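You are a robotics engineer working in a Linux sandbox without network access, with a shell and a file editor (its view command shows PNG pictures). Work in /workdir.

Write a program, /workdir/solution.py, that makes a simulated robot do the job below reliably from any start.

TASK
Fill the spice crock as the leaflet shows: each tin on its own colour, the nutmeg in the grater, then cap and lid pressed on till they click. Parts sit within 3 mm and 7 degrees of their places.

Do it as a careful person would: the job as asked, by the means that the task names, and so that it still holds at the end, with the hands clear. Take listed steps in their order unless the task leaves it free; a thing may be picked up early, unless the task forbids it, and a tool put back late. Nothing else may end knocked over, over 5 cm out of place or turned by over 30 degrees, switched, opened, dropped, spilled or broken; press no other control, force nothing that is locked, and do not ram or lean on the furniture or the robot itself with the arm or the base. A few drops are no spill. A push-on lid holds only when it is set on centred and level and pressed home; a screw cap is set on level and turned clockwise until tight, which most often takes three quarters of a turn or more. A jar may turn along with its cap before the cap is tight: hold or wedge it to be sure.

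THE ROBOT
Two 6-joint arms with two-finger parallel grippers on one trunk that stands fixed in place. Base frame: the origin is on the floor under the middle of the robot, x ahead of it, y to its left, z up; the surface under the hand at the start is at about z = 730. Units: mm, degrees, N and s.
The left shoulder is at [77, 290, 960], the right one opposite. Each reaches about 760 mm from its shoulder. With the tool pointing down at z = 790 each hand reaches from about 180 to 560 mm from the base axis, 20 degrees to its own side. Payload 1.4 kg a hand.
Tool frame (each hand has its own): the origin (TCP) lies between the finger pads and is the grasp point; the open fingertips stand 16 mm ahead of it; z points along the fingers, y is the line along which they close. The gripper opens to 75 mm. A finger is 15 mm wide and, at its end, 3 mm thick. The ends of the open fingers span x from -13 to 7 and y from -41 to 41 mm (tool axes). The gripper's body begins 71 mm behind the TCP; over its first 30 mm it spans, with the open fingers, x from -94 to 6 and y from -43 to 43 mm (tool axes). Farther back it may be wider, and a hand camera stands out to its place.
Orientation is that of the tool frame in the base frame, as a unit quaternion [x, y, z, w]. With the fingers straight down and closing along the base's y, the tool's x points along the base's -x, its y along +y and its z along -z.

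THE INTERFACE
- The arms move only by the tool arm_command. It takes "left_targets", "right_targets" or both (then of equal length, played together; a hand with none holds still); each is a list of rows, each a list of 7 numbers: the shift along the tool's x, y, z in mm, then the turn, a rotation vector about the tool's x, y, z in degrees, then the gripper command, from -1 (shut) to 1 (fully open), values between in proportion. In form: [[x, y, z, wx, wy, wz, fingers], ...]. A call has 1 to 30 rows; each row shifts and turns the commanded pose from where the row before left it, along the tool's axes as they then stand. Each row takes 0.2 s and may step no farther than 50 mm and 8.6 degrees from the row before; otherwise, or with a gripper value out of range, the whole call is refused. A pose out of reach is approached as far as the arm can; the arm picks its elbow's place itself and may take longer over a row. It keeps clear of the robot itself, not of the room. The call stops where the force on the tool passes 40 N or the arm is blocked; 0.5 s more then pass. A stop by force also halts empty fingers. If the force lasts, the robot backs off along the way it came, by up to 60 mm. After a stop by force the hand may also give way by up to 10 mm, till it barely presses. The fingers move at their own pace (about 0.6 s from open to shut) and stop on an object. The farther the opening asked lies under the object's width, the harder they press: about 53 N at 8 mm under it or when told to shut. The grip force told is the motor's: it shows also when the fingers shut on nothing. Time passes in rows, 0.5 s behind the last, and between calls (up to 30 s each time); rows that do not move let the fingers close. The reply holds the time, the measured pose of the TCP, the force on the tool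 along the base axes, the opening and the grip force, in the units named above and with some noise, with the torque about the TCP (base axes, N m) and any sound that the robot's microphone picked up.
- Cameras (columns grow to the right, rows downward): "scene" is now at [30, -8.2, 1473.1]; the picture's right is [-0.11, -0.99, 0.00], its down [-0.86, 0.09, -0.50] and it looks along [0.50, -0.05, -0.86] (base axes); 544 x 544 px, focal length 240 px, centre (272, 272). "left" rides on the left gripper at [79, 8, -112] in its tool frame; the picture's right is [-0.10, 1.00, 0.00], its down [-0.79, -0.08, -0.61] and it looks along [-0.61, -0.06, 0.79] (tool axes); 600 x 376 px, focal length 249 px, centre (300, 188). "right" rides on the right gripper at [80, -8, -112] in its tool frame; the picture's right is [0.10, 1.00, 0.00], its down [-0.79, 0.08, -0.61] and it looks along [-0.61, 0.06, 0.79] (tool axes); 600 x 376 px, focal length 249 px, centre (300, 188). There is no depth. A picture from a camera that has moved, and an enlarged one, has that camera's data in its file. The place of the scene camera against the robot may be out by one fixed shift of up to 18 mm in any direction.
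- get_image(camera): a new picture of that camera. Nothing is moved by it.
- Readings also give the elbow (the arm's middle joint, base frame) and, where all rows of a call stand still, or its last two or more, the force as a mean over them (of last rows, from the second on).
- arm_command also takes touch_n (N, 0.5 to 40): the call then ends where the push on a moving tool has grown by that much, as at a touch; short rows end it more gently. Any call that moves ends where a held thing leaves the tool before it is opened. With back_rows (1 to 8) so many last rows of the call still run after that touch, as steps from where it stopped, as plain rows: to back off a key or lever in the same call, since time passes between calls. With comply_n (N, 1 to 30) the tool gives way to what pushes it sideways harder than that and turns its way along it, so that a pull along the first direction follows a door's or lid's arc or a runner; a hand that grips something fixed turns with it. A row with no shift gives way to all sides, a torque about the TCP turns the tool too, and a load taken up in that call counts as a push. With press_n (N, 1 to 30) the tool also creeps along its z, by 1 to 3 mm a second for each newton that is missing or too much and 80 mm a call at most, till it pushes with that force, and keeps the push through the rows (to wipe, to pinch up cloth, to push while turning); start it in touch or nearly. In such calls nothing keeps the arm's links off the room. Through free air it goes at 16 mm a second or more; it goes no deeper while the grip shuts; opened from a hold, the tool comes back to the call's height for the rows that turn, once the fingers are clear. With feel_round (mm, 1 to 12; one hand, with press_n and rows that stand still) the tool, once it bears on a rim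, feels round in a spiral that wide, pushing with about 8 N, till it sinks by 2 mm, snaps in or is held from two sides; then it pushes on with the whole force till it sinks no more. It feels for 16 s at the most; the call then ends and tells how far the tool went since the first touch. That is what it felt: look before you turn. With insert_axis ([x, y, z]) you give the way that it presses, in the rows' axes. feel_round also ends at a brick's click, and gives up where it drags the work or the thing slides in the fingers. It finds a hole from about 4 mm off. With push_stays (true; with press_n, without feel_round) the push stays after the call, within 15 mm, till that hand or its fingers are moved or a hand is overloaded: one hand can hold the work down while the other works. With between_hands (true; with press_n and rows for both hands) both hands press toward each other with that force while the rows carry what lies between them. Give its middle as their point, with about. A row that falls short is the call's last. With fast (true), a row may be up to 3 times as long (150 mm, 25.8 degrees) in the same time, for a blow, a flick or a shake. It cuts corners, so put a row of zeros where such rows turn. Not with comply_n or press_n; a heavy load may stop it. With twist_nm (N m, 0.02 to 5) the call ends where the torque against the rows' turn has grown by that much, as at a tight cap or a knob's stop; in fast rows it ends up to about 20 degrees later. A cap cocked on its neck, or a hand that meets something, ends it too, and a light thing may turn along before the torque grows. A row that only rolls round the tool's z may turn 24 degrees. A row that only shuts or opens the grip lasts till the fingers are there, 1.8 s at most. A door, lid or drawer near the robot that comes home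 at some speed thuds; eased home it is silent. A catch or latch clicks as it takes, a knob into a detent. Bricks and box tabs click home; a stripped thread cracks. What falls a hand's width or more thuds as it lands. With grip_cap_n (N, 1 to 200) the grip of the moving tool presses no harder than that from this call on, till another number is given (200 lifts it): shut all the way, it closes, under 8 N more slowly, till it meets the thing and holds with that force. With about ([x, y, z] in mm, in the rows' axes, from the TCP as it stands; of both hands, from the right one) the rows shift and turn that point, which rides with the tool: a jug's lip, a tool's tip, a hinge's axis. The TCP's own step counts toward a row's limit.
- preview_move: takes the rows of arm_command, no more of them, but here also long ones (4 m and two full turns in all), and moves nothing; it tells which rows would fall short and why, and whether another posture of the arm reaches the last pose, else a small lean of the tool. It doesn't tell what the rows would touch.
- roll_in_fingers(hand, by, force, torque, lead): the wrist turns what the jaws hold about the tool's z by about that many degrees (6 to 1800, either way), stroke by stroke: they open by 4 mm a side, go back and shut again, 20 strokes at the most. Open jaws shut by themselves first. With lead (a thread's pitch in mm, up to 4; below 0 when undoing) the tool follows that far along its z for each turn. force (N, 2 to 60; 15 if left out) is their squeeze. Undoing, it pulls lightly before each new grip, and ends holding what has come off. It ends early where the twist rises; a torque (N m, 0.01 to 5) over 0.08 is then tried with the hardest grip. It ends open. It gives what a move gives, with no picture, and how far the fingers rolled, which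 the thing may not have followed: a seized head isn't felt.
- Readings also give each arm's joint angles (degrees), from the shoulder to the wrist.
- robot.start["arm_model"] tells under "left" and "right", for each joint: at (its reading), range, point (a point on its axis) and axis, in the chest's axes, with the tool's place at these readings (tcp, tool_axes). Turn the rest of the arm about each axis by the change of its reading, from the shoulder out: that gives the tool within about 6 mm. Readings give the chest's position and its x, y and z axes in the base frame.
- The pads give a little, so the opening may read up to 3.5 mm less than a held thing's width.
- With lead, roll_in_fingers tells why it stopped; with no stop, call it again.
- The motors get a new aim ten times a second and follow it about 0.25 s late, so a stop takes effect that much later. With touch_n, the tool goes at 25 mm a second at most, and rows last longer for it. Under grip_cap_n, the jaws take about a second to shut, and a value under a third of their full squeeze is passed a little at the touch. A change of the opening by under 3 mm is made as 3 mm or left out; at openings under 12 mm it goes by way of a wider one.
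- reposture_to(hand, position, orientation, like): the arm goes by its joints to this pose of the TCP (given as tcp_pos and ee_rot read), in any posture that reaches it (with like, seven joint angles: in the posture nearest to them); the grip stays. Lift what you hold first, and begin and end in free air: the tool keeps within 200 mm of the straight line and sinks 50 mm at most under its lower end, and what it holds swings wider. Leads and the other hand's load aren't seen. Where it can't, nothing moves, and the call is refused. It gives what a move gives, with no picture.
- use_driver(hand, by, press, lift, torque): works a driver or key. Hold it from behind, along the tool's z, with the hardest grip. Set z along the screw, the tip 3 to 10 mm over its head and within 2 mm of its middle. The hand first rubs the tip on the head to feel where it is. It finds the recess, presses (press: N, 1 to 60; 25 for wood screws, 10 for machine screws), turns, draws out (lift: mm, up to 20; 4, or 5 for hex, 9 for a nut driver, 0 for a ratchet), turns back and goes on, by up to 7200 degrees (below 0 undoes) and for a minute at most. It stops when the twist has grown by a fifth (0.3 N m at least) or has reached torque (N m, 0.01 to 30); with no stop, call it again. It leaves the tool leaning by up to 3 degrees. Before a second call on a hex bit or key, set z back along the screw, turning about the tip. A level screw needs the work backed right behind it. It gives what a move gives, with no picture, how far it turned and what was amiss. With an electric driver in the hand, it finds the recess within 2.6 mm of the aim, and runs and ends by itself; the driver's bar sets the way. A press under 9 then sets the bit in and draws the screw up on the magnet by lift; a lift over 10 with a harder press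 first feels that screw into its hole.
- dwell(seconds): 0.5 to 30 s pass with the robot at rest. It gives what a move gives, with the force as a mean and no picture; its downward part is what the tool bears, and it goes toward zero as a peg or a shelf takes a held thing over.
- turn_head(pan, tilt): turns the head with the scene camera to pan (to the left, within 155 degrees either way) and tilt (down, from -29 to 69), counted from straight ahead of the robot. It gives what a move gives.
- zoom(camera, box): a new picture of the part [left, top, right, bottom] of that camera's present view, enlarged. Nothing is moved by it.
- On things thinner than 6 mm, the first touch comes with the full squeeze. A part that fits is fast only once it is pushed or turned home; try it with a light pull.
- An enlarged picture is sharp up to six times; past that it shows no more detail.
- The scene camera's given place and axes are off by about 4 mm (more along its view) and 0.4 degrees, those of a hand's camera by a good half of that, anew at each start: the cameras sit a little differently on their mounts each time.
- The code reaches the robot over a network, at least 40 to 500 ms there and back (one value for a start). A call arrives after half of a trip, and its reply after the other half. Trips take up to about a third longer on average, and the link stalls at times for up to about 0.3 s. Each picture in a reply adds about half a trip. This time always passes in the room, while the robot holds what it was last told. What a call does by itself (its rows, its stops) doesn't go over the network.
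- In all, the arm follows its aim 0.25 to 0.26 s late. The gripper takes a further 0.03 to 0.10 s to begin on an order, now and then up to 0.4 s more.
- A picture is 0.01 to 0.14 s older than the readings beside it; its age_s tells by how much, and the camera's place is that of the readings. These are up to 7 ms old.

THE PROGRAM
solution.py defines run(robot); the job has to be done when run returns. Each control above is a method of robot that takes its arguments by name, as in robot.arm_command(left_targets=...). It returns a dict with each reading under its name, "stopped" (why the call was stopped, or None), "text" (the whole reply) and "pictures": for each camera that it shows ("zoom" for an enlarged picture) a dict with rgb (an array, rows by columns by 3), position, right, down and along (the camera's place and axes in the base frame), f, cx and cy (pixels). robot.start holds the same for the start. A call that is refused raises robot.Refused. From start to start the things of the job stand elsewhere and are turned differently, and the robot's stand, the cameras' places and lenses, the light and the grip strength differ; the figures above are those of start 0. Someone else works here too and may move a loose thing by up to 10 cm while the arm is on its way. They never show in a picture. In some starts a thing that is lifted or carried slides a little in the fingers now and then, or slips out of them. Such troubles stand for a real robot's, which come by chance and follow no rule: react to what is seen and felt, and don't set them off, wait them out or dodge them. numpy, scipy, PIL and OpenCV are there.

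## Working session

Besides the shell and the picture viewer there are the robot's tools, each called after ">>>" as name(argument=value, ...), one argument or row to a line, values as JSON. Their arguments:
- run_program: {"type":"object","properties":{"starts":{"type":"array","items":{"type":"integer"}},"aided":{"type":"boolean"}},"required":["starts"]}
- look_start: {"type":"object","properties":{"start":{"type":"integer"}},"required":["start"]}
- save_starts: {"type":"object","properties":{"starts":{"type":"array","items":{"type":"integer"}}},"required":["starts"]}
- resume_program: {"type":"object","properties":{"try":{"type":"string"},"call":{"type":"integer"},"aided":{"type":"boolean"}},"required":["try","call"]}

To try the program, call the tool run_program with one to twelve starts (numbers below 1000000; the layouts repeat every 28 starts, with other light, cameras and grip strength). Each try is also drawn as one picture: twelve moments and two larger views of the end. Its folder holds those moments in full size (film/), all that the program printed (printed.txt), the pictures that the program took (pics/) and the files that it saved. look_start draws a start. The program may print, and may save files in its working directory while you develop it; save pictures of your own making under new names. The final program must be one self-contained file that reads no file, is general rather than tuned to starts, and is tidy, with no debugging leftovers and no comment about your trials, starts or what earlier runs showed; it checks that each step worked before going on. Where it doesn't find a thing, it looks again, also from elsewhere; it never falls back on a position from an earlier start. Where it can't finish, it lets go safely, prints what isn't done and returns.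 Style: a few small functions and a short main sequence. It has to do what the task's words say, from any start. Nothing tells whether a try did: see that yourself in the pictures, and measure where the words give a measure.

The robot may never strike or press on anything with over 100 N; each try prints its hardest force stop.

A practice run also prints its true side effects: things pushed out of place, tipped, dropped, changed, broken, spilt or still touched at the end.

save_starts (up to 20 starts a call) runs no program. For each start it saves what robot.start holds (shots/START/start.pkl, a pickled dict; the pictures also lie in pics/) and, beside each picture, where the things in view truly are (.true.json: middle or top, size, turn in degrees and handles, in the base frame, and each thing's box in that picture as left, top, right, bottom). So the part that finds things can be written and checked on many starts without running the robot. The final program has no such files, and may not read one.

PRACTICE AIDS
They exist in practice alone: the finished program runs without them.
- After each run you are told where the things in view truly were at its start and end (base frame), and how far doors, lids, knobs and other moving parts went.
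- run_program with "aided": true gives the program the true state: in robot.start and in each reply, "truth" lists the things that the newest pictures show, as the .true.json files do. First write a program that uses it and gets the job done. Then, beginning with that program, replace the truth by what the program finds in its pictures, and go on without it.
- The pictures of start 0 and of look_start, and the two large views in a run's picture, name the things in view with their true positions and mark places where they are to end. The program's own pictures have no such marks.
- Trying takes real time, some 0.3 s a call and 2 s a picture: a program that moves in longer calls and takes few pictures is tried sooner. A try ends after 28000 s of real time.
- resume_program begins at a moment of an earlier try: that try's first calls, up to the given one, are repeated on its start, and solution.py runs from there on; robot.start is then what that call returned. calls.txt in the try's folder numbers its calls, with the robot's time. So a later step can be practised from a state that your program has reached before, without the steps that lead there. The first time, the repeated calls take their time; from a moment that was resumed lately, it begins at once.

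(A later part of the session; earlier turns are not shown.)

```bash
cd /workdir; cat dev/p6_job.py
```

```text
# ---------------------------------------------------------------- handling a part

CARRY = 140  # height of the empty hand over the board between places


def sight(arm, scene, name, near):
    """Correct a loose part's pose by a look from this hand; tells whether it lies about as was thought."""
    kind, T, reach = KINDS[name], scene.loose[name], 8 if near else 28
    others = [(shape, P) for shape, P in scene.solids(but=name) if norm(P[:3, 3] - T[:3, 3]) < 80]
    view = arm.look(kind.shape, T, reach + 8, others)
    seen, score = locate(view, kind.shape, T, reach, (10, 10, 4, 8))
    if score < kind.sure[near] or abs((seen - T)[:3, 3]).max() > reach + 5:
        scene.mistaken += [] if near else [(name, T)]
        raise Trouble(f"the {name} is not where it was")
    scene.loose[name] = mouth_first(view, seen) if kind is GRATER else seen
    return likeness(scene.loose[name], T, 50, 15) > 0.3


def gripped(arm):
    return arm.held is not None and -5 < arm.width - arm.kind.width < 3


def off_the_pads(arm, T):
    """How far the held part would have slid in the fingers to be at T."""
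    return norm(apply(inv(T) @ arm.tool, PAD) - apply(inv(arm.held), PAD))


def check_hold(arm, name, view=None):
    """Make sure that the part is in the fingers, and see how it sits there."""
    if not gripped(arm):
        raise Trouble(f"the {name} is not in the fingers")
    shape, doubt = KINDS[name].shape, (5, 3 if view else 5, 5, 8)
    view = view or arm.look(shape, arm.part, 15)
    seen, score = locate(view, shape, arm.part, 10, doubt)
    if score < 0.35 or likeness(seen, arm.part, 5, 5) < 0.3:
        pivoted = [arm.tool @ pose(PAD, (0, a, 0)) @ pose(-PAD) @ arm.held for a in (0, -15, 15, -30, 30)]
        findings = [locate(view, shape, T, 10, doubt) for T in pivoted]
        seen, score = max(findings, key=lambda found: found[1] - 0.02 * off_the_pads(arm, found[0]))
    if score < 0.3 or off_the_pads(arm, seen) > 12:
        raise Trouble(f"the {name} has moved in the fingers")
    arm.held = inv(arm.tool) @ seen


def backed_off(tool, T, distance):
    """The tool's pose when it has gone this far from a part at T."""
    way, across = 0.6 * T[:3, 2] + (0, 0, 1), tool[:3, 1]
    return pose(distance * unit(way - (way @ across) * across)) @ tool


def aim(arm, name, T):
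    """The tool pose that brings the held part to T, with no needless turn of a round part."""
    if KINDS[name] is not TIN:
        T = nudge(arm.part, np.r_[(T - arm.part)[:3, 3], swing(arm.part[:3, 2], T[:3, 2])])
    return T @ inv(arm.held)


def pick(arm, scene, name, grip, grasp):
    """Take the part up, unless it lies otherwise than was thought."""
    T, arm.kind, arm.opening = scene.loose[name], grip, grip.width + 2 * grip.play
    arm.travel(backed_off(T @ grasp, T, 55), scene.floor + CARRY)
    if not sight(arm, scene, name, near=False) or np.isinf(strain(arm, scene.loose[name] @ grasp)):
        return False
    T = scene.loose[name]
    arm.approach(backed_off(T @ grasp, T, 22))
    if not sight(arm, scene, name, near=True):
        return False
    T = scene.loose[name]
    arm.reach(T @ grasp)
    arm.held, arm.heard, scene.placed = inv(arm.tool) @ T, [], None
    arm.set_fingers(0, grip_cap_n=20 if name == "nutmeg" else 200)
    arm.shift(backed_off(arm.tool, T, 30), step=10)
    check_hold(arm, name)
    return True


def carry(arm, scene, name, T):
    """Take the held part to T."""
    end = T @ inv(arm.held)
    way = [arm.as_read(P) for P in (arm.tool, *low_way(arm, scene, name, end), end)]
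    arm.go([P for a, b in zip(way, way[1:]) for P in arm.line(a, b, 20)], end, within=40)


def release(arm):
    T, arm.held = arm.part, None
    arm.set_fingers(arm.kind.width + 10)
    arm.shift(backed_off(arm.tool, T, 40), step=10)


def set_down(arm, scene, name, T, rest):
    """Let go of the held part at T, on a free place where it comes to rest."""
    carry(arm, scene, name, up(25) @ T)
    check_hold(arm, name)
    arm.approach(up(10) @ aim(arm, name, T))
    arm.press(3, rows=8)
    scene.loose[name] = pose((arm.part - T)[:3, 3] * (1, 1, 0)) @ rest
    release(arm)


def line_up(head, arm, scene, name):
    """Bring the held part over its seat; returns the seat's pose as seen."""
    kind, filled, crock = KINDS[name], scene.filled_crock(), scene.crock
    over = up(kind.clear - kind.seat) @ scene.seat(name)
    for attempt in range(8):
        if attempt:
            arm.approach(aim(arm, name, crock @ over))
        view = head.look(apply(crock, (0, 0, 50)), 150) if kind is LID else arm.look(kind.shape, arm.part, 50)
        check_hold(arm, name, view)
        if kind is not LID:
            view.screens.append((kind.shape, arm.part))
            crock, score = locate(view, filled, crock, 6 if attempt else 25, (10, 10, 3, 3))
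            if score < 0.3:
                raise Trouble("the crock is not where it was")
        error = change_between(arm.part, aim(arm, name, crock @ over) @ arm.held)
        if attempt and max(norm(error[:2]) / kind.within, abs(error[2]) / 5, norm(error[3:]) / 1.5) < 0.9 + 0.1 * attempt:
            break
    return crock @ scene.seat(name)


def lower(arm, name, seat):
    """Push the lined-up part into its seat; tells whether it went home."""
    kind = KINDS[name]
    arm.shift(up(min(kind.mouth - kind.seat - (arm.part - seat)[2, 3], 0)) @ arm.tool, step=4)
    if kind is NUTMEG:
        return norm((arm.part - seat)[:2, 3]) < 8
    for options in ({}, {"feel_round": 4}):
        arm.press(6, rows=12, **options)
        if not gripped(arm):
            raise Trouble(f"the {name} is not in the fingers")
        if kind.clicks and ((arm.part - seat)[2, 3] < 7 or options):
            arm.press_home()
        if "snap" in arm.heard if kind.clicks else (arm.part - seat)[2, 3] < 4:
            return True
    return False


def insert(head, arm, scene, name, T):
    """Put the held part in its seat."""
    over = scene.floor + KINDS[name].clear + 15
    carry(arm, scene, name, up(over - T[2, 3]) @ T)
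    for _ in range(3):
        if lower(arm, name, line_up(head, arm, scene, name)):
            scene.put_in(name)
            return release(arm)
        arm.shift(up(over - arm.part[2, 3]) @ arm.tool, step=6)
    raise Trouble(f"the {name} does not go in")


def move(head, arms, scene, name):
    """Take the part to its seat, or to a place from which it can be taken better."""
    for _ in range(2):
        arm, grip, grasp, (T, rest), final = plan(arms, scene, name)
        park([other for other in arms if other is not arm], scene.floor)
        if pick(arm, scene, name, grip, grasp):
            return insert(head, arm, scene, name, T) if final else set_down(arm, scene, name, T, rest)


def let_go(arm, scene, name):
    """Put back what is still held, or note that it slipped out over its seat."""
    if gripped(arm):
        with suppress(Trouble):
            return set_down(arm, scene, name, scene.loose[name], scene.loose[name])
    seat = scene.crock @ scene.seat(name)
    if gripped(arm):
        arm.press(3, rows=20)
    if norm((arm.part - seat)[:2, 3]) < 12:
        scene.put_in(name)
    if KINDS[name].clicks and "snap" not in arm.heard:
        scene.placed = None
    release(arm)


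# ---------------------------------------------------------------- the job

def park(arms, floor):
    """Take these hands out of the way and out of the head's view."""
    for arm in arms:
        if not arm.parked:
            arm.travel(pose((150, 560 * arm.side, 1000), (0, 0, 30 * arm.side)) @ DOWN, floor + CARRY)
        arm.parked = True


def calibrate(head, arm, scene):
    """Find the hand's camera by a look at the fingers, and the hand by a look at the crock."""
    for lean in (14, 22, 30):
        crock, arm.opening = scene.crock, 60
        out = (crock[:3, 3] - (60, 300 * arm.side, 0)) * (1, 1, 0)
        over = pose(crock[:3, 3] - max(35, norm(out) - 490) * unit(out) + (0, 0, 135), swing((1, 0, 0), out))
        arm.travel(over @ pose(turn=(0, -lean, 0)) @ DOWN, scene.floor + CARRY)
        tips = fingers(arm.width, profile=FINGER[:2])
        view = arm.look(tips, arm.tool, 10)
        view.screens = []
        seen, sure = locate(view, tips, arm.tool, 10, (6, 6, 0.1, 0.1))
        arm.mount = inv(seen) @ view.camera if sure > 0.3 else arm.given_mount
        seen, score = locate(arm.look(CROCK, crock, 35), CROCK, crock, 45, (20, 20, 5, 8))
        tool, reading = crock @ inv(seen) @ arm.tool, arm.reading
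        park([arm], scene.floor)
        find_crock(head, scene)
        if sure > 0.3 and score > 0.45 and norm((scene.crock - crock)[:3, 3]) < 4:
            arm.offset = pose((tool - reading)[:3, 3])
            arm.twist = inv(arm.offset @ reading) @ tool
            return
    raise Trouble(f"the {arm.name} hand does not see its fingers and the crock")


def look_about(arm, scene):
    """A view from this hand of its half of the table."""
    arm.opening = 75
    arm.travel(pose((480, 290 * arm.side, scene.floor + 190)) @ DOWN, scene.floor + CARRY)
    view = arm.look(BOARD, scene.board, 0)
    park([arm], scene.floor)
    return view


def stays_in(head, view, scene, name):
    """Whether the part is seen in its seat or, as the nutmeg does not show there, nowhere else."""
    seat = scene.crock @ scene.seat(name)
    if name == "nutmeg":
        seen, score = seek(tiles_of(head, scene), head, scene, name)
        return score < 0.3 or norm((seen - seat)[:2, 3]) < 12
    view.screens = scene.solids(but=name)
    seen, score = fit(view, KINDS[name].shape, seat, (5, 1, 3, 6))
    return score > 0.4 and likeness(seen, seat, 6, 10) > 0.3


def take_stock(head, arms, scene):
    """With the hands clear, see whether the last step has worked and where everything is now."""
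    for arm in arms:
        if arm.held is not None:
            let_go(arm, scene, scene.todo[0])
    park(arms, scene.floor)
    view = find_crock(head, scene)
    if scene.placed and stays_in(head, view, scene, scene.placed):
        scene.confirm()
        for arm in arms:
            arm.shunned.clear()
    if scene.todo and survey(tiles_of(head, scene), head, scene)[scene.todo[0]] < 0.25:
        survey(tiles_of(head, scene, [look_about(arm, scene) for arm in arms]), head, scene)


def fill(head, arms, scene):
    """Move part after part, looking afresh before each move."""
    stages = []
    while stages.count(len(scene.seated)) < 10:
        stages.append(len(scene.seated))
        try:
            take_stock(head, arms, scene)
            if not scene.todo:
                return
            move(head, arms, scene, scene.todo[0])
        except Trouble as trouble:
            print(f"Looking again: {trouble}.")
            for arm in arms:
                arm.shunned += [] if arm.parked else [arm.goal]
    raise Trouble("the same step fails again and again")


def run(robot):
    arms, scene = (Arm(robot, "left", 1), Arm(robot, "right", -1)), Scene()
    try:
        park(arms, TABLE)
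        head = find_work(robot, scene)
        for arm in arms:
            calibrate(head, arm, scene)
        fill(head, arms, scene)
        print("The crock is filled and closed.")
    except (Trouble, robot.Refused) as trouble:
        print(f"Stopped: {trouble}. Not in place: {', '.join(scene.todo)}.")
        for arm in arms:
            with suppress(Trouble, robot.Refused):
                if arm.held is not None:
                    let_go(arm, scene, scene.todo[0])
                park([arm], TABLE + BOARD_THICK)
```

```bash
cd /workdir; cat dev/p4_plan.py dev/p5_survey.py
```

```text
# ---------------------------------------------------------------- choosing grasps and ways

PAD, FINGER_ENDS = np.array([-1.5, 0, 10]), [(6.5, 0, 16), (-6.5, 0, 16)]
REGRASP = 4.0  # the effort that it takes to set a part down and pick it up again
HAND = np.array([(x, y, z) for x in range(-94, 7, 20) for y in (-43, -15, 15, 43) for z in (-71, -101)]
                + [(x, y, z) for x, z in ((105, -102), (68, -128), (120, -122), (60, -150)) for y in (-32, -10, 10, 32)])
TRUNK_FRONT, TRUNK_TOP = 185, 900


class Relief:
    """A map of the heights of everything but one part."""

    def __init__(self, scene, but, margin=3):
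        self.top = np.full((450, 900), scene.floor - BOARD_THICK, np.float32)
        self.top[:TRUNK_FRONT // 2] = TRUNK_TOP
        faces = np.concatenate([apply(T, shape.triangles) for shape, T in [(BOARD, scene.board), *scene.solids(but)]])
        heights, outlines = faces[..., 2].max(1), np.stack(self.cells(faces)[::-1], -1)
        for i in np.argsort(heights):
            cv2.fillConvexPoly(self.top, outlines[i], heights[i])
        self.top = cv2.dilate(self.top, np.ones((margin, margin)))

    @staticmethod
    def cells(points):
        return tuple(np.clip((points[..., i] + low) / 2, 0, high).astype(np.int32)
                     for i, low, high in ((0, 0, 449), (1, 900, 899)))

    def under(self, points):
        return self.top[self.cells(points)]

    def gaps(self, tools, points):
        """How high these points of the tool are over what is under them, at each of these poses."""
        spots = np.einsum("nij,pj->npi", tools[:, :3, :3], points, optimize=True) + tools[:, None, :3, 3]
        return spots[..., 2] - self.under(spots)


def grasps(kind):
    """Tool poses in the part's frame, by heading and lean."""
    leaning = [pose(turn=(0, -lean, 0)) @ DOWN @ pose(-PAD) for lean in kind.leans]
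    leaning = [up(tips - apply(T, FINGER_ENDS)[:, 2].min()) @ T for tips in kind.tips for T in leaning]
    return np.array(kind.headings)[:, None] @ np.array(leaning)


def strain(arm, tools):
    """How near the arm comes to its limits at and over these tool poses; infinite beyond them."""
    angles, stretch = joints(arm.side, arm.as_read(np.array([tools, up(50) @ tools])))
    azimuth, shoulder, elbow, wrist, lean, roll = np.moveaxis(angles, -1, 0)
    ahead = 60 + (20 + UPPER_ARM * cosdg(shoulder) + FOREARM * cosdg(shoulder - elbow)) * cosdg(azimuth)
    clear_of_chest = azimuth * arm.side > np.where(ahead > 205, -68, -30)
    cost = (np.maximum(stretch - 455, 0) / 32) ** 2 + (roll / 100) ** 6 + (lean / 55) ** 4
    cost += (np.maximum(10 - wrist, 0) / 8) ** 2 + (np.maximum(abs(roll) - 100, 0) / 6) ** 2
    able = (stretch < 508) & (elbow < 135) & (wrist > -7) & (wrist < 150) & (abs(roll) < 110) & (abs(lean) < 72)
    return np.where(able & clear_of_chest, cost, np.inf).max(0)


def effort(arms, relief, kind, places, opened=1.0):
    """How hard it is to hold a part at these places, by place, arm, heading and lean."""
    play = opened * kind.play
    hand = np.r_[HAND, fingers(kind.width + 2 * play).points[::9], fingers(kind.width + play).corners]
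    wanted, choices = np.clip(2 + 0.15 * (16 - hand[:, 2]), 0, 18), grasps(kind)

    def cost_of(arm, tools):
        cost = strain(arm, tools) + 80 * (1 + tools[..., 2, 2]) ** 3 + 30 * tools[..., 2, 1] ** 2
        cost += np.repeat(np.subtract(kind.tips, kind.tips[0]), len(kind.leans)) / 6
        cost += 3 * sum(likeness(tools, T, 100, 25) for T in arm.shunned) ** 2
        able = np.isfinite(cost)
        gaps = relief.gaps(tools[able], hand)
        cost[able] += np.where(gaps.min(1) < 0, np.inf, 3 * (np.maximum(1 - gaps / wanted, 0) ** 2).max(1))
        return cost

    return np.array([[cost_of(arm, place @ choices) for arm in arms] for place in places])


def rest_attitudes(kind, T):
    """The ways to set down a part that now lies as T does, as pairs: when it is let go, and at rest."""
    turns, ways = [spin(a) for a in np.arange(0, 360, 22.5)], []
    if kind is TIN and tilt_of(T) > 115:  # it is let go nose up, which leaves room for the finger there
        ways = [(np.add(side, (20, 0, 30)), side) for side in TIN_FLANKS] + [(side, side) for side in TIN_SHOULDERS]
    elif tilt_of(T) > 60:
        ways = [(-T[2, :3], -T[2, :3])]
    elif tilt_of(T) > 10 and kind is CAP:
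        ways = [((0.36, 0, -1), (0, 0, -1))]
    pairs = [(turn, turn) for turn in (turns if kind is TIN else turns[:1])]
    pairs += [[turn @ lying_on(side) @ pose(-kind.shape.corners.mean(0)) for side in way] for way in ways for turn in turns]
    return [[up(-apply(P, kind.shape.corners)[:, 2].min()) @ P for P in pair] for pair in pairs]


def rests(scene, relief, name):
    """Free places to set the part down, as pairs: its pose when let go, and at rest."""
    kind = KINDS[name]
    pairs = np.array(rest_attitudes(kind, scene.loose[name]))
    room = norm(kind.shape.corners[:, :2], axis=1).max() + 10
    disc = lathe([(r, 0) for r in np.linspace(0, room, 6)]).reshape(-1, 3)
    spots = apply(scene.board, [(x, y, 0 if abs(x) < BOARD_HALF[0] else -BOARD_THICK)
                                for x in (-165, -50, 40) for y in range(-420, 421, 60)])
    return [pair for spot in spots if abs(relief.under(spot + disc) - spot[2]).max() < 2 for pair in pose(spot) @ pairs]


def plan(arms, scene, name):
    """The arm, grip and grasp for the part's next move, the place where it ends, and whether that is its seat."""
    if name not in scene.loose:
        raise Trouble(f"the {name} is not to be seen")
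    kind, grips, relief = KINDS[name], scene.grips(name), Relief(scene, but=name)
    seat = scene.crock @ (up(kind.mouth) if kind is NUTMEG else scene.seat(name))
    places, onward = np.array([[seat, seat]]), np.zeros(1)
    first = {grip: effort(arms, relief, grip, [scene.loose[name]])[0] for grip in grips}
    puts = {grip: 1.5 * effort(arms, relief, grip, [seat], opened=0.5) for grip in grips}

    def finishing(grip):
        """The effort from each grasp on, by way of each place. A round part may be put down at any heading."""
        return (puts[grip] if kind is TIN else puts[grip].min(2, keepdims=True)) + onward[:, None, None, None]

    if (first[kind] + finishing(kind)).min() > REGRASP + 1 and (free := rests(scene, relief, name)):
        places, onward = np.r_[places, free], np.r_[0, np.full(len(free), np.inf)]
        picks = {grip: effort(arms, relief, grip, places[1:, 1]) for grip in grips}
        puts = {grip: np.r_[puts[grip], effort(arms, relief, grip, places[1:, 0])] for grip in grips}
        for _ in range(5):
            onward[1:] = REGRASP + np.min([(picks[grip] + finishing(grip).min(0)).min((1, 2, 3)) for grip in grips], 0)
    grip, total = min(((grip, first[grip] + finishing(grip)) for grip in grips), key=lambda way: way[1].min())
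    if not np.isfinite(total.min()):
        scene.mistaken.append((name, scene.loose[name]))
        raise Trouble(f"no grasp takes the {name} to its seat")
    place, arm, heading, lean = np.unravel_index(total.argmin(), total.shape)
    onto = heading if kind is TIN else puts[kind][place, arm, :, lean].argmin()
    turn = grip.headings[onto] @ inv(grip.headings[heading])
    return arms[arm], grip, grasps(grip)[heading, lean], places[place] @ turn, place == 0


def low_way(arm, scene, name, end):
    """Tool poses that carry the held part to the end, round or just over what is in the way."""
    relief, share = Relief(scene, but=name, margin=15), np.linspace(0, 1, 41)
    points = np.r_[HAND, fingers(arm.width).corners, apply(arm.held, KINDS[name].shape.points[::3])]
    angles = np.linspace(*joints(arm.side, arm.as_read(np.array([arm.tool, end])))[0], len(share))
    direct = np.array([arm.offset @ tool_pose(arm.side, q) @ arm.twist for q in angles])
    ways = []
    for bulge in (0, 50, 100, 150, 200):
        way = direct.copy()
        way[:, 0, 3] -= bulge * np.sin(np.pi * share) ** 0.7
        way[:, 2, 3] = maximum_filter1d(way[:, 2, 3] + 18 - relief.gaps(way, points).min(1), 7)
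        if not bulge or np.isfinite(strain(arm, way[5:-5])).all():
            ways.append((way, -way[:, 2, 3].mean() - 0.06 * bulge))
    return list(best(ways)[0])
# ---------------------------------------------------------------- finding things with the head camera

TABLE = 730
COLOURS = {  # log red, green and blue, against the board's grey
    "lid": (0.04, -0.18, -0.35), "turmeric": (0.97, 0.83, -0.26), "bay": (-0.4, 0.21, -0.37),
    "paprika": (0.65, -0.51, -0.55), "juniper": (-0.7, -0.3, 0.31), "sumac": (-0.09, -0.49, 0.24),
    "mace": (0.88, 0.08, -0.57), "ginger": (1.0, 1.0, 0.95), "cloves": (0.06, -0.23, -0.46),
    "cap": (1.0, 0.9, 0), "grater": (0, 0, 0), "nutmeg": (-0.25, -0.5, -0.82)}
SHINY = {"cap": 2.0, "grater": 5.0}  # how many times more their colour varies


class Head:
    """The scene camera, turned to the table."""

    def __init__(self, robot, pan, tilt):
        robot.turn_head(pan=pan, tilt=tilt)
        self.robot, self.lens = robot, robot.get_image(camera="scene")["pictures"]["scene"]

    def look(self, place, radius):
        ring = place + lathe([(radius, 0)])[0]
        picture = enlarge(self.robot, "scene", self.lens, camera_pose(self.lens), ring, 0)
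        return View(picture, camera_pose(picture))


def difference(colours, other):
    """The squared difference of log colours, in which hue counts for more than brightness."""
    brighter = (colours - other).mean(-1, keepdims=True)
    return ((colours - other - brighter) ** 2).sum(-1) + (brighter[..., 0] / 2.5) ** 2


def colour_at(view, points, crock):
    """The usual colour of the points that the crock does not hide, or else of the whole picture."""
    x, y = view.project(points[view.sees(points, [(CROCK, crock)])])[0].astype(int).T
    return np.median(view.colours[y, x] if len(x) else view.colours.reshape(-1, 3), 0)


def find_bays(view, crock):
    """The angle of each tin's bay, by the colours on the empty crock's floor."""
    patch = np.mgrid[40:60:2, -6:7:2, FLOOR + 1:FLOOR + 2].reshape(3, -1).T
    seen = np.array([colour_at(view, apply(crock @ spin(-45 * i), patch), crock) for i in range(8)])
    known = np.array([COLOURS[name] for name in TINS])
    misfits = [difference(0.6 * (known - known.mean(0)), np.roll(seen - seen.mean(0), -i, 0)).sum() for i in range(8)]
    return {name: -45 * (np.argmin(misfits) + i) for i, name in enumerate(TINS)}


def find_work(robot, scene):
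    """Turn the head till it sees the empty crock; find its bays and the board under it. Returns the head."""
    level = pose((480, 0, TABLE + BOARD_THICK))
    guesses = [pose((0, y, 0)) @ level @ spin(a) for y in (-150, 0, 150) for a in range(0, 45, 9)]
    for pan, tilt in ((0, 58), (8, 52), (-8, 64)):
        head = Head(robot, pan, tilt)
        wide = head.look(level[:3, 3], 620)
        crock = search(wide, CROCK, guesses, 150, (30, 10, 0.4, 20))[0]
        close = head.look(crock[:3, 3], 130)
        crock, score = locate(close, CROCK, crock, 30, (20, 20, 0.4, 20))
        if score > 0.45:
            break
    else:
        raise Trouble("the crock is not to be seen")
    guesses = [pose(crock[:3, 3], (0, 0, a)) for a in range(-8, 9, 2)]
    board = search(wide, BOARD, guesses, 130, (30, 5, 0.05, 5))[0]
    board = pose(wide.at_height(wide.project(board[:3, 3])[0], crock[2, 3]), turn_of(board))
    scene.board, scene.crock = fit(wide, BOARD, board, (30, 0.1, 0.02, 5))[0], crock
    scene.bays = find_bays(close, crock)
    return head


def find_crock(head, scene):
    """See where on the board the crock stands now, unless something hides it."""
    filled, crock = scene.filled_crock(), scene.crock
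    for radius, reach in ((240, 110), (130, 10)):
        view = head.look(crock[:3, 3], radius)
        crock = search(view, filled, around(crock, view, (0,), (0, -8, 8)), reach, (20, 4, 0.1, 8))[0]
        crock = pose(view.at_height(view.project(crock[:3, 3])[0], scene.floor) - crock[:3, 3]) @ crock
        crock, score = fit(view, filled, crock, (5, 0.1, 0.1, 5))
    if score > 0.3:
        scene.crock = crock
    return view


def attitudes(kind, slopes):
    """The ways that a part can stand, lean down one of the slopes or lie, each with the doubt about its tilt."""
    turns = [spin(a) for a in range(0, 360, 15)]
    upright = turns if kind is TIN else turns[:1]
    ways = [(upright, 1.5)]
    for downhill in slopes if kind is not NUTMEG else ():
        angles = {LID: (6, 16), CAP: (22, 34)}.get(kind, (19, 35))
        ways.append(([pose(turn=np.cross((0, 0, a), downhill)) @ turn for turn in upright for a in angles], 8))
    return ways + [([turn @ lying_on(side) for turn in turns], 4) for side in kind.sides]


def settle(view, relief, shape, T):
    """T moved along the line of sight till the shape rests on what is under it."""
    away = unit(T[:3, 3] - view.eye)
    for _ in range(3):
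        points = apply(T, shape.points)
        T = pose(away * (relief.under(points) - points[:, 2]).max() / away[2] * 0.8) @ T
    return T


def recognise(view, relief, kind, pixel):
    """Scored poses for a part that shows about this pixel."""
    corners = kind.shape.corners
    middle, radius = (corners.min(0) + corners.max(0)) / 2, np.ptp(corners[:, 0]) / 2
    place = view.at_height(pixel, relief.top.min() + middle[2] + 6)
    place = view.at_height(pixel, relief.under(place) + middle[2])
    ring = lathe([(radius + 10, 0)])[0]
    heights = relief.under(place + ring)
    slopes = [(heights.mean() - heights) @ ring] if np.ptp(heights) < 20 else ring[::6]
    for turns, tilt in attitudes(kind, unit(np.array(slopes)) if np.ptp(heights) > 4 else ()):
        guesses = [settle(view, relief, kind.shape, pose(place) @ turn @ pose(-middle)) for turn in turns]
        for T, score in fits(view, kind.shape, guesses, 14 + 0.5 * radius, (10, 4, tilt, 10)):
            yield T, score - 0.005 * tilt


def mouth_first(view, T):
    """The lying grater's pose, turned end for end if its holes show at what was taken for the mouth."""
    height, (x, y, _) = GRATER.shape.corners[:, 2].max(), apply(inv(T), view.eye)
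    side = lathe([(GRATER.width / 2, z) for z in np.linspace(4, height - 4, 67)], 160)[:, :40]
    pixels = view.project(apply(T @ spin(np.degrees(np.arctan2(y, x)) - 45), side))[0]
    light = cv2.remap(view.colours, pixels.astype(np.float32), None, cv2.INTER_LINEAR).mean(2)
    holes = cv2.morphologyEx(light, cv2.MORPH_BLACKHAT, np.ones((7, 1))).mean(1)
    wrong = tilt_of(T) > 45 and holes[-22:-5].mean() > 1.2 * holes[5:22].mean()
    return T @ pose((0, 0, height), (180, 0, 0)) if wrong else T


def blur(image, width):
    return cv2.GaussianBlur(image.astype(np.float32), (0, 0), width)


class Tile:
    """A view of a part of the table, with what stands out from the table and the board."""

    def __init__(self, view, scene):
        self.view, self.scale = view, view.f / norm(view.eye - view.at_height(view.size / 2, TABLE))
        rim = apply(scene.board, BOARD.points[BOARD.points[:, 2] == 0] * np.r_[1 - 12 / BOARD_HALF, 0])
        table = np.mgrid[-250:100:10, -600:600:10, -BOARD_THICK:1 - BOARD_THICK].reshape(3, -1).T
        table = apply(scene.board, table[(abs(table[:, :2]) > BOARD_HALF + 15).any(1)])
        grey, wood = colour_at(view, rim, scene.crock), colour_at(view, table, scene.crock)
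        board = view.outline(apply(scene.board, BOARD.corners))
        self.colours = view.colours - grey
        self.odd = 1 - np.exp(-difference(view.colours, np.where(board[..., None], grey, wood)) / 0.2 ** 2)
        self.free = view.outline(apply(scene.board, [(x, y, 0) for x in (-290, 190) for y in (-600, 600)]))
        self.free &= blur((self.odd > 0.7) & ~board, 50 * self.scale) < 0.4
        seams = np.zeros(view.size[::-1], np.uint8)
        seams[tuple(view.edges(BOARD, scene.board)[0].round().astype(int).T[::-1])] = 1
        self.sharp = (norm(view.slopes, axis=(0, 3)) > 0.12) & (cv2.dilate(seams, np.ones((7, 9))) == 0)
        self.bare = None

    def leave_out(self, solids):
        """Do not look where these things show."""
        outlines = [self.view.outline(apply(T, shape.corners)) for shape, T in solids]
        self.bare = blur(sum(outlines, np.zeros(self.free.shape)), 2) < 0.05

    def like(self, name, where=...):
        """How much these pixels look like the part."""
        apart = difference(self.colours[where], COLOURS[name])
        return self.odd[where] * np.exp(-apart / (0.3 * SHINY.get(name, 1)) ** 2)

    def candidates(self, name):
        """The pixels that look most like the part, with their strengths."""
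        size = np.ptp(KINDS[name].shape.corners[:, 0]) * self.scale
        outlined = np.minimum(blur(self.sharp & self.bare, size / 2) * size / 4, 1)
        blobs = blur(self.like(name) * self.bare, size / 4) * outlined * self.free
        peaks = np.argwhere((blobs == cv2.dilate(blobs, np.ones((int(size / 2),) * 2))) & (blobs > 0.05))
        return [(blobs[y, x], self, np.array([x, y])) for y, x in peaks]

    def agreement(self, name, T):
        """How well the colours within the part's outline suit it."""
        kind, view = KINDS[name], self.view
        points = apply(T, kind.shape.corners)
        heart, core, near, far = (view.outline(points.mean(0) + (points - points.mean(0)) * k) for k in (0.6, 0.9, 1.2, 1.7))
        if not core.any() or abs(view.project(points)[0] / view.size - 0.5).max() > 0.5:
            return 0
        likes = {other: self.like(other, core).mean() + 1e-6 for other in (TINS if kind is TIN else [name])}
        suits = min(1, 0.4 + likes[name]) * likes[name] / max(likes.values()) * self.bare[view.outline(points)].mean()
        if kind is NUTMEG:
            alone, even = 1 - self.like(name, far & ~near).mean(), 1.9 - 3 * self.colours[heart].mean(1).std()
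            return suits * alone * np.clip(even, 0.3, 1)
        if kind not in (TIN, GRATER):
            return suits
        if unit(view.eye - T[:3, 3]) @ T[:3, 2] < (-0.3 if kind is TIN else 0.1):
            return 0.85 * suits
        return suits * np.clip(self.brass_knob(T) if kind is TIN else self.dark_mouth(T), 0.5, 1.1)

    def brass_knob(self, T):
        """How well the knob of a tin at T shows."""
        knob = self.view.outline(apply(T, lathe([(6, 38), (6, 42)]).reshape(-1, 3)))
        return 0.3 + np.percentile(self.like("cap", knob), 90)

    def dark_mouth(self, T):
        """How well the dark mouth of a grater at T shows within its bright rim."""
        mouth, rim = apply(T, lathe([(6, 42), (13.6, 41.3)]))
        x, y = np.minimum(self.view.project(rim)[0].round().astype(int), self.view.size - 1).T
        shine = max(np.percentile(self.colours[y, x].mean(1), 20), 0)
        return 0.5 - 0.6 * self.colours[self.view.outline(mouth)].mean() + 0.4 * shine


def tiles_of(head, scene, more_views=()):
    views = [head.look(apply(scene.board, (-40, y, 0)), 290) for y in (-330, 0, 330)]
    return [Tile(view, scene) for view in (*views, *more_views)]


def find(tiles, scene, name, last, on_crock=False):
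    """The likeliest pose of a loose part, beside the crock or on it, and its score."""
    kind, findings = KINDS[name], [(None, 0.0)]
    relief = Relief(replace(scene, loose={}), but=name, margin=1)

    def rated(tile, T, score):
        T = settle(tile.view, relief, kind.shape, mouth_first(tile.view, T) if kind is GRATER else T)
        trust = np.prod([1 - 0.5 * likeness(T, P, 25, 40) for other, P in scene.mistaken if other == name])
        return T, score * tile.agreement(name, T) * trust * (T[2, 3] < scene.floor + 80)

    for tile in tiles:
        tile.leave_out(scene.loose_solids(but=name) if on_crock else scene.solids(but=name))
    for tile in tiles if last is not None else ():  # it most likely lies as it did before
        T, score = fit(tile.view, kind.shape, last, (10, 4, 2, 10))
        findings.append(rated(tile, T, 1.2 * score))
    spots = sorted((spot for tile in tiles for spot in tile.candidates(name)), key=lambda spot: -spot[0])
    spots = spots[:8 if kind in (TIN, LID) else 24]
    if on_crock:
        seats = apply(scene.crock, [*lathe([(KNOB_RADIUS, 45)], 8)[0], (0, 0, 45)])
        spots += [(1, tile, pixel) for tile in tiles for pixel in tile.view.project(seats)[0]]
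    for _, tile, pixel in spots:
        if best(findings)[1] < 0.55:
            findings += [rated(tile, *found) for found in recognise(tile.view, relief, kind, pixel)]
    return best(findings)


def seek(tiles, head, scene, name, last=None):
    """Look for a part on the table and, if it may have fallen there, on the crock."""
    found = find(tiles, scene, name, last)
    if name == scene.todo[0] and found[1] < 0.42:
        T, score = find([Tile(head.look(scene.crock[:3, 3], 170), scene)], scene, name, last, on_crock=True)
        found = best([found, (T, 0.8 * score)])
    return found


def survey(tiles, head, scene):
    """Find all the loose parts anew; returns their scores."""
    last, scene.loose, scores = scene.loose, {}, {}
    for name in sorted(scene.todo, key=list(COLOURS).index):
        T, scores[name] = seek(tiles, head, scene, name, last.get(name))
        if scores[name] > 0.12:
            scene.loose[name] = T
    return scores
```

```bash
cd /workdir; cat dev/p3_arm.py; sed -n 1,238p dev/p1_geometry.py
```

```text
# ---------------------------------------------------------------- the arms

UPPER_ARM, FOREARM, WRIST = 264.0, 252.2, 74.0
TOOL_TO_WRIST = np.array([-44, 0, -166.3])
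DOWN = pose(turn=(0, 180, 0))
FINGER = (15, -7, 3), (-23, -30.5, 9), (-47, -72, 20), (-60, -94, 27)  # z, back edge, thickness
FINGER_FRONT = 6
JOINT_RANGE = (-140, -20, 5, -9, -84, -115), (160, 170, 170, 160, 84, 115)
SLACK = np.array([0.7, 1.6, 1.6, 2.6, 2.0, 2.4])  # joint travel that takes up friction and play
STIFFNESS = np.array([400, 400, 300, 25, 16, 20])  # N m per radian


def joints(side, T):
    """Joint angles for tool poses (azimuth, shoulder, elbow, wrist, lean, roll), and the stretch."""
    x, y, z = (T[..., :3, i] for i in range(3))
    wrist = T[..., :3, 3] + T[..., :3, :3] @ TOOL_TO_WRIST - (60, 300 * side, 960)
    out = unit(wrist * (1, 1, 0))
    across = np.cross((0, 0, 1), out)
    pitch = np.arctan2((z * out).sum(-1), -z[..., 2])
    r, h = (wrist * out).sum(-1) - 20 - WRIST * np.sin(pitch), wrist[..., 2] + WRIST * np.cos(pitch)
    stretch = np.hypot(r, h)
    d = np.clip(stretch, 50, 512)
    shoulder = np.arctan2(h, r) + np.arccos((d ** 2 + UPPER_ARM ** 2 - FOREARM ** 2) / (2 * d * UPPER_ARM))
    elbow = np.arccos((d ** 2 - UPPER_ARM ** 2 - FOREARM ** 2) / (2 * UPPER_ARM * FOREARM))
    angles = (np.arctan2(out[..., 1], out[..., 0]), shoulder, elbow, pitch - shoulder + elbow,
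              np.arcsin((z * across).sum(-1)), np.arctan2((x * across).sum(-1), (y * across).sum(-1)))
    return np.degrees(np.stack(angles, -1)), stretch


def tool_pose(side, angles):
    azimuth, shoulder, elbow, wrist, lean, roll = angles
    pitch = wrist + shoulder - elbow
    T = pose((60, 300 * side, 960)) @ spin(azimuth) @ pose((20, 0, 0), (0, -shoulder, 0))
    T = T @ pose((UPPER_ARM, 0, 0), (0, elbow, 0)) @ pose((FOREARM, 0, 0), (0, shoulder - elbow - pitch, 0))
    return T @ pose((0, 0, -WRIST), (lean, 0, 0)) @ DOWN @ spin(roll) @ pose(-TOOL_TO_WRIST)


def fingers(opening, margin=0.0, profile=FINGER):
    """Both fingers' shape in the tool frame."""
    inner, front = opening / 2 - margin, FINGER_FRONT + margin
    stacks = []
    for way in (1, -1):
        rings = [[(x, way * y, z + margin) for x, y in ((front, inner), (front, inner + thick + 2 * margin),
                  (back - margin, inner + thick + 2 * margin), (back - margin, inner))][::way]
                 for z, back, thick in profile[::-1]]
        stacks.append(np.array(rings + [[np.mean(rings[-1], 0)] * 4]))
    return Shape(*stacks)


class Arm:
    """One arm. Its readings are mapped to the head camera's frame by offset and twist."""

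    def __init__(self, robot, name, side):
        self.robot, self.name, self.side, self.reply = robot, name, side, robot.start
        self.offset, self.twist, self.opening, self.parked = np.eye(4), np.eye(4), 75.0, False
        self.lens = robot.start["pictures"][name]
        self.held, self.kind, self.heard, self.goal, self.shunned = None, None, [], self.tool, []
        self.mount = self.given_mount = inv(self.reading) @ camera_pose(self.lens)

    @property
    def reading(self):
        turn = Rotation.from_quat(self.reply[self.name + "_ee_rot"]).as_rotvec(degrees=True)
        return pose(self.reply[self.name + "_tcp_pos"], turn)

    @property
    def tool(self):
        return self.offset @ self.reading @ self.twist

    @property
    def part(self):
        return self.tool @ self.held

    @property
    def width(self):
        return self.reply[self.name + "_width"]

    @property
    def force(self):
        return np.array(self.reply.get(self.name + "_mean force", self.reply[self.name + "_force"]))

    def as_read(self, T):
        return inv(self.offset) @ T @ inv(self.twist)

    def follow(self, path, rest=0, **options):
        """Pass through closely spaced poses (as read), then stand still for some rows; tells whether it got through."""
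        steps = [inv(a) @ b for a, b in zip([self.reading] + path, path)] + [np.eye(4)] * rest
        rows = [[float(v) for v in (*step[:3, 3], *turn_of(step), self.opening / 37.5 - 1)] for step in steps]
        for first in range(0, len(rows), 30):
            self.reply = self.robot.arm_command(**{self.name + "_targets": rows[first:first + 30]}, **options)
            self.heard += self.reply.get("heard", "").split(", ")
            if self.reply["stopped"] or first + 30 < len(path) and norm((self.reading - path[first + 29])[:3, 3]) > 40:
                return False
        return True

    def line(self, start, end, step):
        change = change_between(start, end)
        count = int(max(norm(change[:3]) / step, norm(change[3:]) / 6)) + 1
        return [nudge(start, change * k / count) for k in range(1, count + 1)]

    def arc(self, start, end, step):
        """Poses from start to end, with the joints turning evenly."""
        a, b = joints(self.side, np.array([start, end]))[0]
        path = [start] + [tool_pose(self.side, q) for q in np.linspace(a, b, int(abs(b - a).max() / 5) + 2)[1:]]
        return [T for one, two in zip(path, path[1:]) for T in self.line(one, two, step)]

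    def go(self, path, T, within):
        """Follow a path (as read) that should end near T."""
        self.goal, self.parked = T, False
        if not self.follow(path, rest=1) or norm((self.tool - T)[:3, 3]) > within:
            raise Trouble(self.reply["stopped"] or f"the {self.name} arm falls short")

    def shift(self, T, step):
        """Go straight to T; tells whether nothing stopped the hand."""
        return self.follow(self.line(self.reading, self.as_read(T), step), rest=1)

    def reach(self, T):
        """Go straight to T, and make up for what friction leaves undone."""
        self.shift(up(6) @ T, step=8)
        for _ in range(3):
            self.go(self.line(self.reading, self.as_read(T), 4), T, within=12)
            if norm((self.tool - T)[:3, 3]) < 1.8:
                break

    def travel(self, T, height):
        """Go to T by way of the given height."""
        start, end = self.reading, self.as_read(T)
        high = [up(max(height - self.offset[2, 3] - P[2, 3], 0)) @ P for P in (start, end)]
        high = [tool_pose(self.side, np.clip(joints(self.side, P)[0], *JOINT_RANGE)) for P in high]
        self.go(self.arc(start, high[0], 25) + self.arc(*high, 48) + self.arc(high[1], end, 25), T, within=40)

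    def approach(self, T):
        """Come down to T with all joints moving as they will on the way further down."""
        end = self.as_read(T)
        here, below = joints(self.side, np.array([end, up(-25) @ end]))[0]
        start = tool_pose(self.side, here - SLACK * np.where(below - here > -0.15, 1, -1))
        start = up(max(end[2, 3] + 6 - start[2, 3], 0)) @ start
        self.go(self.line(self.reading, start, 20) + self.line(start, end, 6), T, within=20)

    def press(self, force, rows, **options):
        """Creep straight down till the hand bears with this force."""
        down = [float(-v) for v in self.tool[2, :3]]
        return self.follow([], rest=rows, press_n=force, insert_axis=down, **options)

    def bend(self, change):
        """Change the joints' aims by these angles."""
        end = tool_pose(self.side, joints(self.side, self.reading)[0] + change)
        return self.follow(self.line(self.reading, end, 4), rest=3)

    def press_home(self):
        """Bear down ever harder, with no push to the side, till a click is heard; then let up."""
        start, bent = self.tool, np.zeros(6)
        for force in (8, 14, 20, 25, 29, 33, 34):
            if "snap" in self.heard or norm((self.tool - start)[:2, 3]) > 8:
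                break
            angles = joints(self.side, self.reading)[0]
            levers = [(tool_pose(self.side, angles + 0.1 * joint) - self.reading)[:3, 3] for joint in np.eye(6)]
            torques = np.array(levers) / np.radians(100) @ np.clip((0, 0, force) - self.force, -7, 7)
            bent -= np.degrees(torques / STIFFNESS)
            if not self.bend(-np.degrees(torques / STIFFNESS)):
                return
        self.bend(-bent)

    def set_fingers(self, opening, **options):
        self.opening = opening
        self.follow([], rest=3, **options)

    def look(self, shape, T, margin, screens=()):
        """An enlarged view, from this hand, of where the shape should be."""
        picture = enlarge(self.robot, self.name, self.lens, self.tool @ self.mount, apply(T, shape.corners), margin)
        read = camera_pose(picture) @ inv(self.given_mount)
        self.reply = {**self.reply, self.name + "_tcp_pos": read[:3, 3],
                      self.name + "_ee_rot": Rotation.from_matrix(read[:3, :3]).as_quat()}
        return View(picture, self.tool @ self.mount, [(fingers(self.width, 1.5), self.tool), *screens])


"""Fill the spice crock: grater, nutmeg, cap, eight tins, lid.

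Parts are found by fitting edge models to the pictures. The head camera gives rough places; the
hand's own camera guides each grasp and each insertion. A part that cannot go to its seat in one
grasp is set down and taken again. Poses are 4 x 4 matrices; units are mm and degrees.
"""
from contextlib import suppress
from dataclasses import dataclass, field, replace

import cv2
import numpy as np
from numpy.linalg import inv, norm
from scipy.ndimage import maximum_filter1d
from scipy.spatial.transform import Rotation
from scipy.special import cosdg


class Trouble(Exception):
    """A step did not work out."""


# ---------------------------------------------------------------- geometry

def unit(v):
    return v / np.maximum(norm(v, axis=-1, keepdims=True), 1e-9)


def pose(shift=(0, 0, 0), turn=(0, 0, 0)):
    T = np.eye(4)
    T[:3, :3], T[:3, 3] = Rotation.from_rotvec(turn, degrees=True).as_matrix(), shift
    return T


def spin(angle):
    return pose(turn=(0, 0, angle))


def up(height):
    return pose((0, 0, height))


def apply(T, points):
    return np.asarray(points, float) @ T[:3, :3].T + T[:3, 3]


def turn_of(T):
    return Rotation.from_matrix(T[:3, :3]).as_rotvec(degrees=True)


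def nudge(T, change):
    """T shifted by change[:3] and turned by change[3:] about its own origin, in outer axes."""
    return pose(T[:3, 3] + change[:3], change[3:]) @ pose(-T[:3, 3]) @ T


def change_between(A, B):
    return np.r_[B[:3, 3] - A[:3, 3], turn_of(B @ inv(A))]


def swing(a, b):
    """The smallest turn that takes direction a to direction b."""
    axis = np.cross(a, b)
    return unit(axis) * np.degrees(np.arctan2(norm(axis), np.dot(a, b)))


def lying_on(side):
    return pose(turn=swing(side, (0, 0, -1)))


def tilt_of(T):
    return norm(swing(T[:3, 2], (0, 0, 1)))


def likeness(A, B, distance, angle):
    """1 for poses that are the same, falling off to 0 as their places and their z axes part."""
    apart = norm((A - B)[..., :3, 2:], axis=-2) / (np.radians(angle), distance)
    return np.exp(-(apart ** 2).sum(-1))


def lathe(profile, sides=32):
    """The rings of a solid of revolution, from (radius, height) pairs."""
    a = np.linspace(0, 2 * np.pi, sides, endpoint=False)
    return np.array([np.c_[r * np.cos(a), r * np.sin(a), np.full(sides, z)] for r, z in profile])


def prism(corners, bottom, top):
    middle = np.tile(np.mean(corners, 0), (len(corners), 1))
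    levels = (middle, bottom), (corners, bottom), (corners, top), (middle, top)
    return np.array([np.c_[xy, np.full(len(xy), z)] for xy, z in levels])


def wedge(nose, nose_half, radius, half):
    a = np.linspace(-1, 1, 7) * np.arcsin(half / radius)
    return np.r_[[(nose, -nose_half)], radius * np.c_[np.cos(a), np.sin(a)], [(nose, nose_half)]]


class Shape:
    """A surface spanned over stacks of rings, with points strung along its edges."""

    def __init__(self, *stacks, spacing=2.0):
        self.stacks, triangles, edges = stacks, [], []
        for rings in stacks:
            a, d = rings[:-1], rings[1:]
            b, c = np.roll(a, -1, 1), np.roll(d, -1, 1)
            n = unit(np.cross(c - a, d - b))
            triangles += [np.stack(t, -2).reshape(-1, 3, 3) for t in ((a, b, c), (a, c, d))]
            both_ways = (a, d, n, np.roll(n, 1, 1)), (a[1:], b[1:], n[1:], n[:-1])
            edges += [np.stack(e, -2).reshape(-1, 4, 3) for e in both_ways]
        self.triangles, self.corners = np.concatenate(triangles), np.concatenate([s.reshape(-1, 3) for s in stacks])
        start, end, n1, n2 = np.concatenate(edges).transpose(1, 0, 2)
        length = norm(end - start, axis=1) / spacing
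        count = np.ceil(length - 0.05).astype(int)
        i = np.repeat(np.arange(len(count)), count)
        share = (np.arange(len(i)) - (np.cumsum(count) - count)[i] + 0.5) / count[i]
        self.points, self.along = start[i] + (end - start)[i] * share[:, None], unit(end - start)[i]
        self.normals, self.weight = np.stack([n1[i], n2[i]]), length[i] / count[i]
        self.sharp = (n1 * n2).sum(1)[i] < 0.9

    def edges_facing(self, eye):
        one, other = ((eye - self.points) * self.normals).sum(2) > 0
        return np.flatnonzero((one != other) | (one & self.sharp))


# ---------------------------------------------------------------- the things

FLOOR, KNOB_RADIUS = 6.1, 55.5
BOARD_HALF, BOARD_THICK = np.array([105, 470]), 12
BOARD = Shape(prism(BOARD_HALF * [(1, -1), (1, 1), (-1, 1), (-1, -1)], -BOARD_THICK, 0), spacing=8)
DIVIDER = np.array([[(x, y, z) for y, z in ((1.4, 20), (0, 25.4), (-1.4, 20))] for x in (20.5, 85.2)])
CROCK = Shape(
    lathe([(0, 0), (93.9, 0), (93.9, 12), (94, 12), (94, 17.6), (93.9, 17.6), (93.9, 25.6),
           (89.8, 32.2), (85.2, 32.1), (85.2, FLOOR)], 64),
    lathe([(20.7, FLOOR), (20.7, 25.4), (16.3, 25.1), (16.3, FLOOR)]),
    *[apply(spin(a + 22.5), DIVIDER) for a in range(0, 360, 45)],
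    *[apply(spin(a), prism(wedge(30, 7.1, 82.1, 26.8), FLOOR, FLOOR + 0.1)[1:]) for a in range(0, 360, 45)],
    spacing=3)
CROCK_SCREENS = np.concatenate([
    apply(spin(a + 22.5), [[(20, 0, FLOOR), (85, 0, FLOOR), (85, 0, 24)], [(20, 0, FLOOR), (85, 0, 24), (20, 0, 24)]])[:, ::way]
    for a in range(0, 360, 45) for way in (1, -1)])
CROCK.triangles = np.r_[CROCK.triangles, CROCK_SCREENS]


@dataclass(frozen=True, eq=False)
class Kind:
    """A sort of part. Its origin is under its axis; the fingers close across that axis."""
    shape: Shape
    width: float      # across the place where it is gripped
    tips: tuple       # heights of the fingertips on it, the best first
    seat: float       # height of its underside in the filled crock
    clear: float      # height of its underside while it is lined up
    mouth: float      # height of its underside just before it goes in
    within: float = 1.2  # how well it has to be lined up
    sure: tuple = (0.38, 0.28)  # the least share of its edges that a hand's camera must see, from afar and near
    clicks: bool = False
    leans: tuple = (-21, -14, -7, 0, 7, 14, 20, 26, 32, 38, 44, 48)  # of the fingers against the axis
    headings: tuple = tuple(map(spin, np.arange(0, 360, 11.25)))     # of the fingers round the axis
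    play: float = 10     # between it and each open finger
    sides: tuple = ()    # its directions that may point down when it has fallen over


TIN_OUTLINE = wedge(21.25, 6.5, 84, 30.15) - (KNOB_RADIUS, 0)
TIN_FLANKS, TIN_SHOULDERS = ((-38, 92, 0), (-38, -92, 0)), ((-28, 68, 68), (-28, -68, 68))
TIN = Kind(Shape(prism(TIN_OUTLINE, 0, 28.25), prism(TIN_OUTLINE, 21.6, 23),  # its body and its gold stripe
                 lathe([(7, 28.25), (7.1, 40.3), (5, 43.4), (0, 43.4)], 20)),
           width=14, tips=(30.5,), seat=FLOOR + 1, clear=61, mouth=38, within=1.8, sure=(0.38, 0.36),
           leans=(-48, -42, -32, *Kind.leans, 54, 70, 85),
           sides=(*TIN_FLANKS, *TIN_SHOULDERS, (1, 0, 0), (54, 0, 84), (-45, 0, 89), (1, 0, 100)))
TIN_BY_ENDS = replace(TIN, width=62.8, tips=(14,), leans=range(90, 271, 15), play=6,
                      headings=[pose((-2.9, 0, 0), (0, 0, a)) for a in (90, 270)])
TIN_BY_FACES = replace(TIN, width=28.25, tips=(11,), leans=(0,), headings=[
    pose((0, 0, 14.1), (0, 0, a)) @ pose(turn=(0, 90, 0)) @ spin(b) for a in np.arange(0, 360, 11.25) for b in (90, 270)])
GRATER = Kind(Shape(lathe([(0, 0), (14, 0), (15.5, 1.5), (15.5, 39.6), (14.6, 41.3), (12.4, 41.3), (12.4, 15)]),
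                    spacing=1.5),
              width=31, tips=(25,), seat=FLOOR + 0.5, clear=42, mouth=30,
              leans=(-130, -115, -90, -65, *TIN.leans, 115, 130), sides=((1, 0, 0),))
NUTMEG = Kind(Shape(lathe([(10 * np.sin(a), 10 - 10 * np.cos(a)) for a in np.linspace(0, np.pi, 17)]), spacing=1),
              width=20, tips=(1.5,), seat=10, clear=60, mouth=48, within=2.5, sure=(0.55, 0.5))
CAP = Kind(Shape(lathe([(0, 0), (19, 0), (19, 12.2), (17.7, 14.1), (0, 14.1)]), spacing=1.5),
           width=38, tips=(1.5, 4.5), seat=38, clear=58, mouth=51, clicks=True, leans=(*Kind.leans, 54, 60, 66))
LID = Kind(Shape(lathe([(0, 0), (95, 0), (94.6, 32.2), (93.4, 33.6), (0, 33.6)], 64),
                 lathe([(10.7, 33.6), (10.7, 56.6), (15.6, 56.6), (15.6, 63), (13, 65.5), (0, 67)]), spacing=3),
           width=31, tips=(48,), seat=26, clear=64, mouth=42, clicks=True)
TINS = "turmeric", "bay", "ginger", "paprika", "cloves", "juniper", "mace", "sumac"  # clockwise round the crock
KINDS = {"grater": GRATER, "nutmeg": NUTMEG, "cap": CAP, **dict.fromkeys(TINS, TIN), "lid": LID}


@dataclass
class Scene:
    """What is known of the work: poses of the board, the crock and the loose parts."""
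    board: np.ndarray = None
    crock: np.ndarray = None
    bays: dict = field(default_factory=dict)
    loose: dict = field(default_factory=dict)
    seated: list = field(default_factory=list)
    placed: str = None  # the part that was let go over its seat but has not been seen in it yet
    mistaken: list = field(default_factory=list)  # (name, pose) of sightings that a closer look did not bear out

    @property
    def floor(self):
        return self.board[2, 3]

    @property
    def todo(self):
        return [name for name in KINDS if name not in self.seated]

    def seat(self, name):
        """The part's final pose in the crock's frame."""
        place = up(KINDS[name].seat)
        return spin(self.bays[name]) @ pose((KNOB_RADIUS, 0, 0)) @ place if name in TINS else place

    def grips(self, name):
        """The ways in which the loose part may be gripped."""
        fallen = name in TINS and tilt_of(self.loose[name]) > 60
        return (TIN, TIN_BY_ENDS, TIN_BY_FACES) if fallen else (KINDS[name],)

    def put_in(self, name):
        self.placed, self.loose[name] = name, self.crock @ self.seat(name)

    def confirm(self):
        self.seated.append(self.placed)
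        self.loose.pop(self.placed, None)
        self.placed = None

    def filled_crock(self):
        parts = [apply(self.seat(name), stack) for name in {*self.seated, self.placed} - {"nutmeg", None}
                 for stack in KINDS[name].shape.stacks]
        shape = Shape(*CROCK.stacks, *parts, spacing=3)
        shape.triangles = np.r_[shape.triangles, CROCK_SCREENS]
        return shape

    def loose_solids(self, but):
        return [(KINDS[name].shape, T) for name, T in self.loose.items() if name != but]

    def solids(self, but):
        """(shape, pose) of everything else that stands on the board or the table."""
        seated = [(KINDS[name].shape, self.crock @ self.seat(name)) for name in self.seated if name != but]
        return [*self.loose_solids(but), (CROCK, self.crock), *seated]
```

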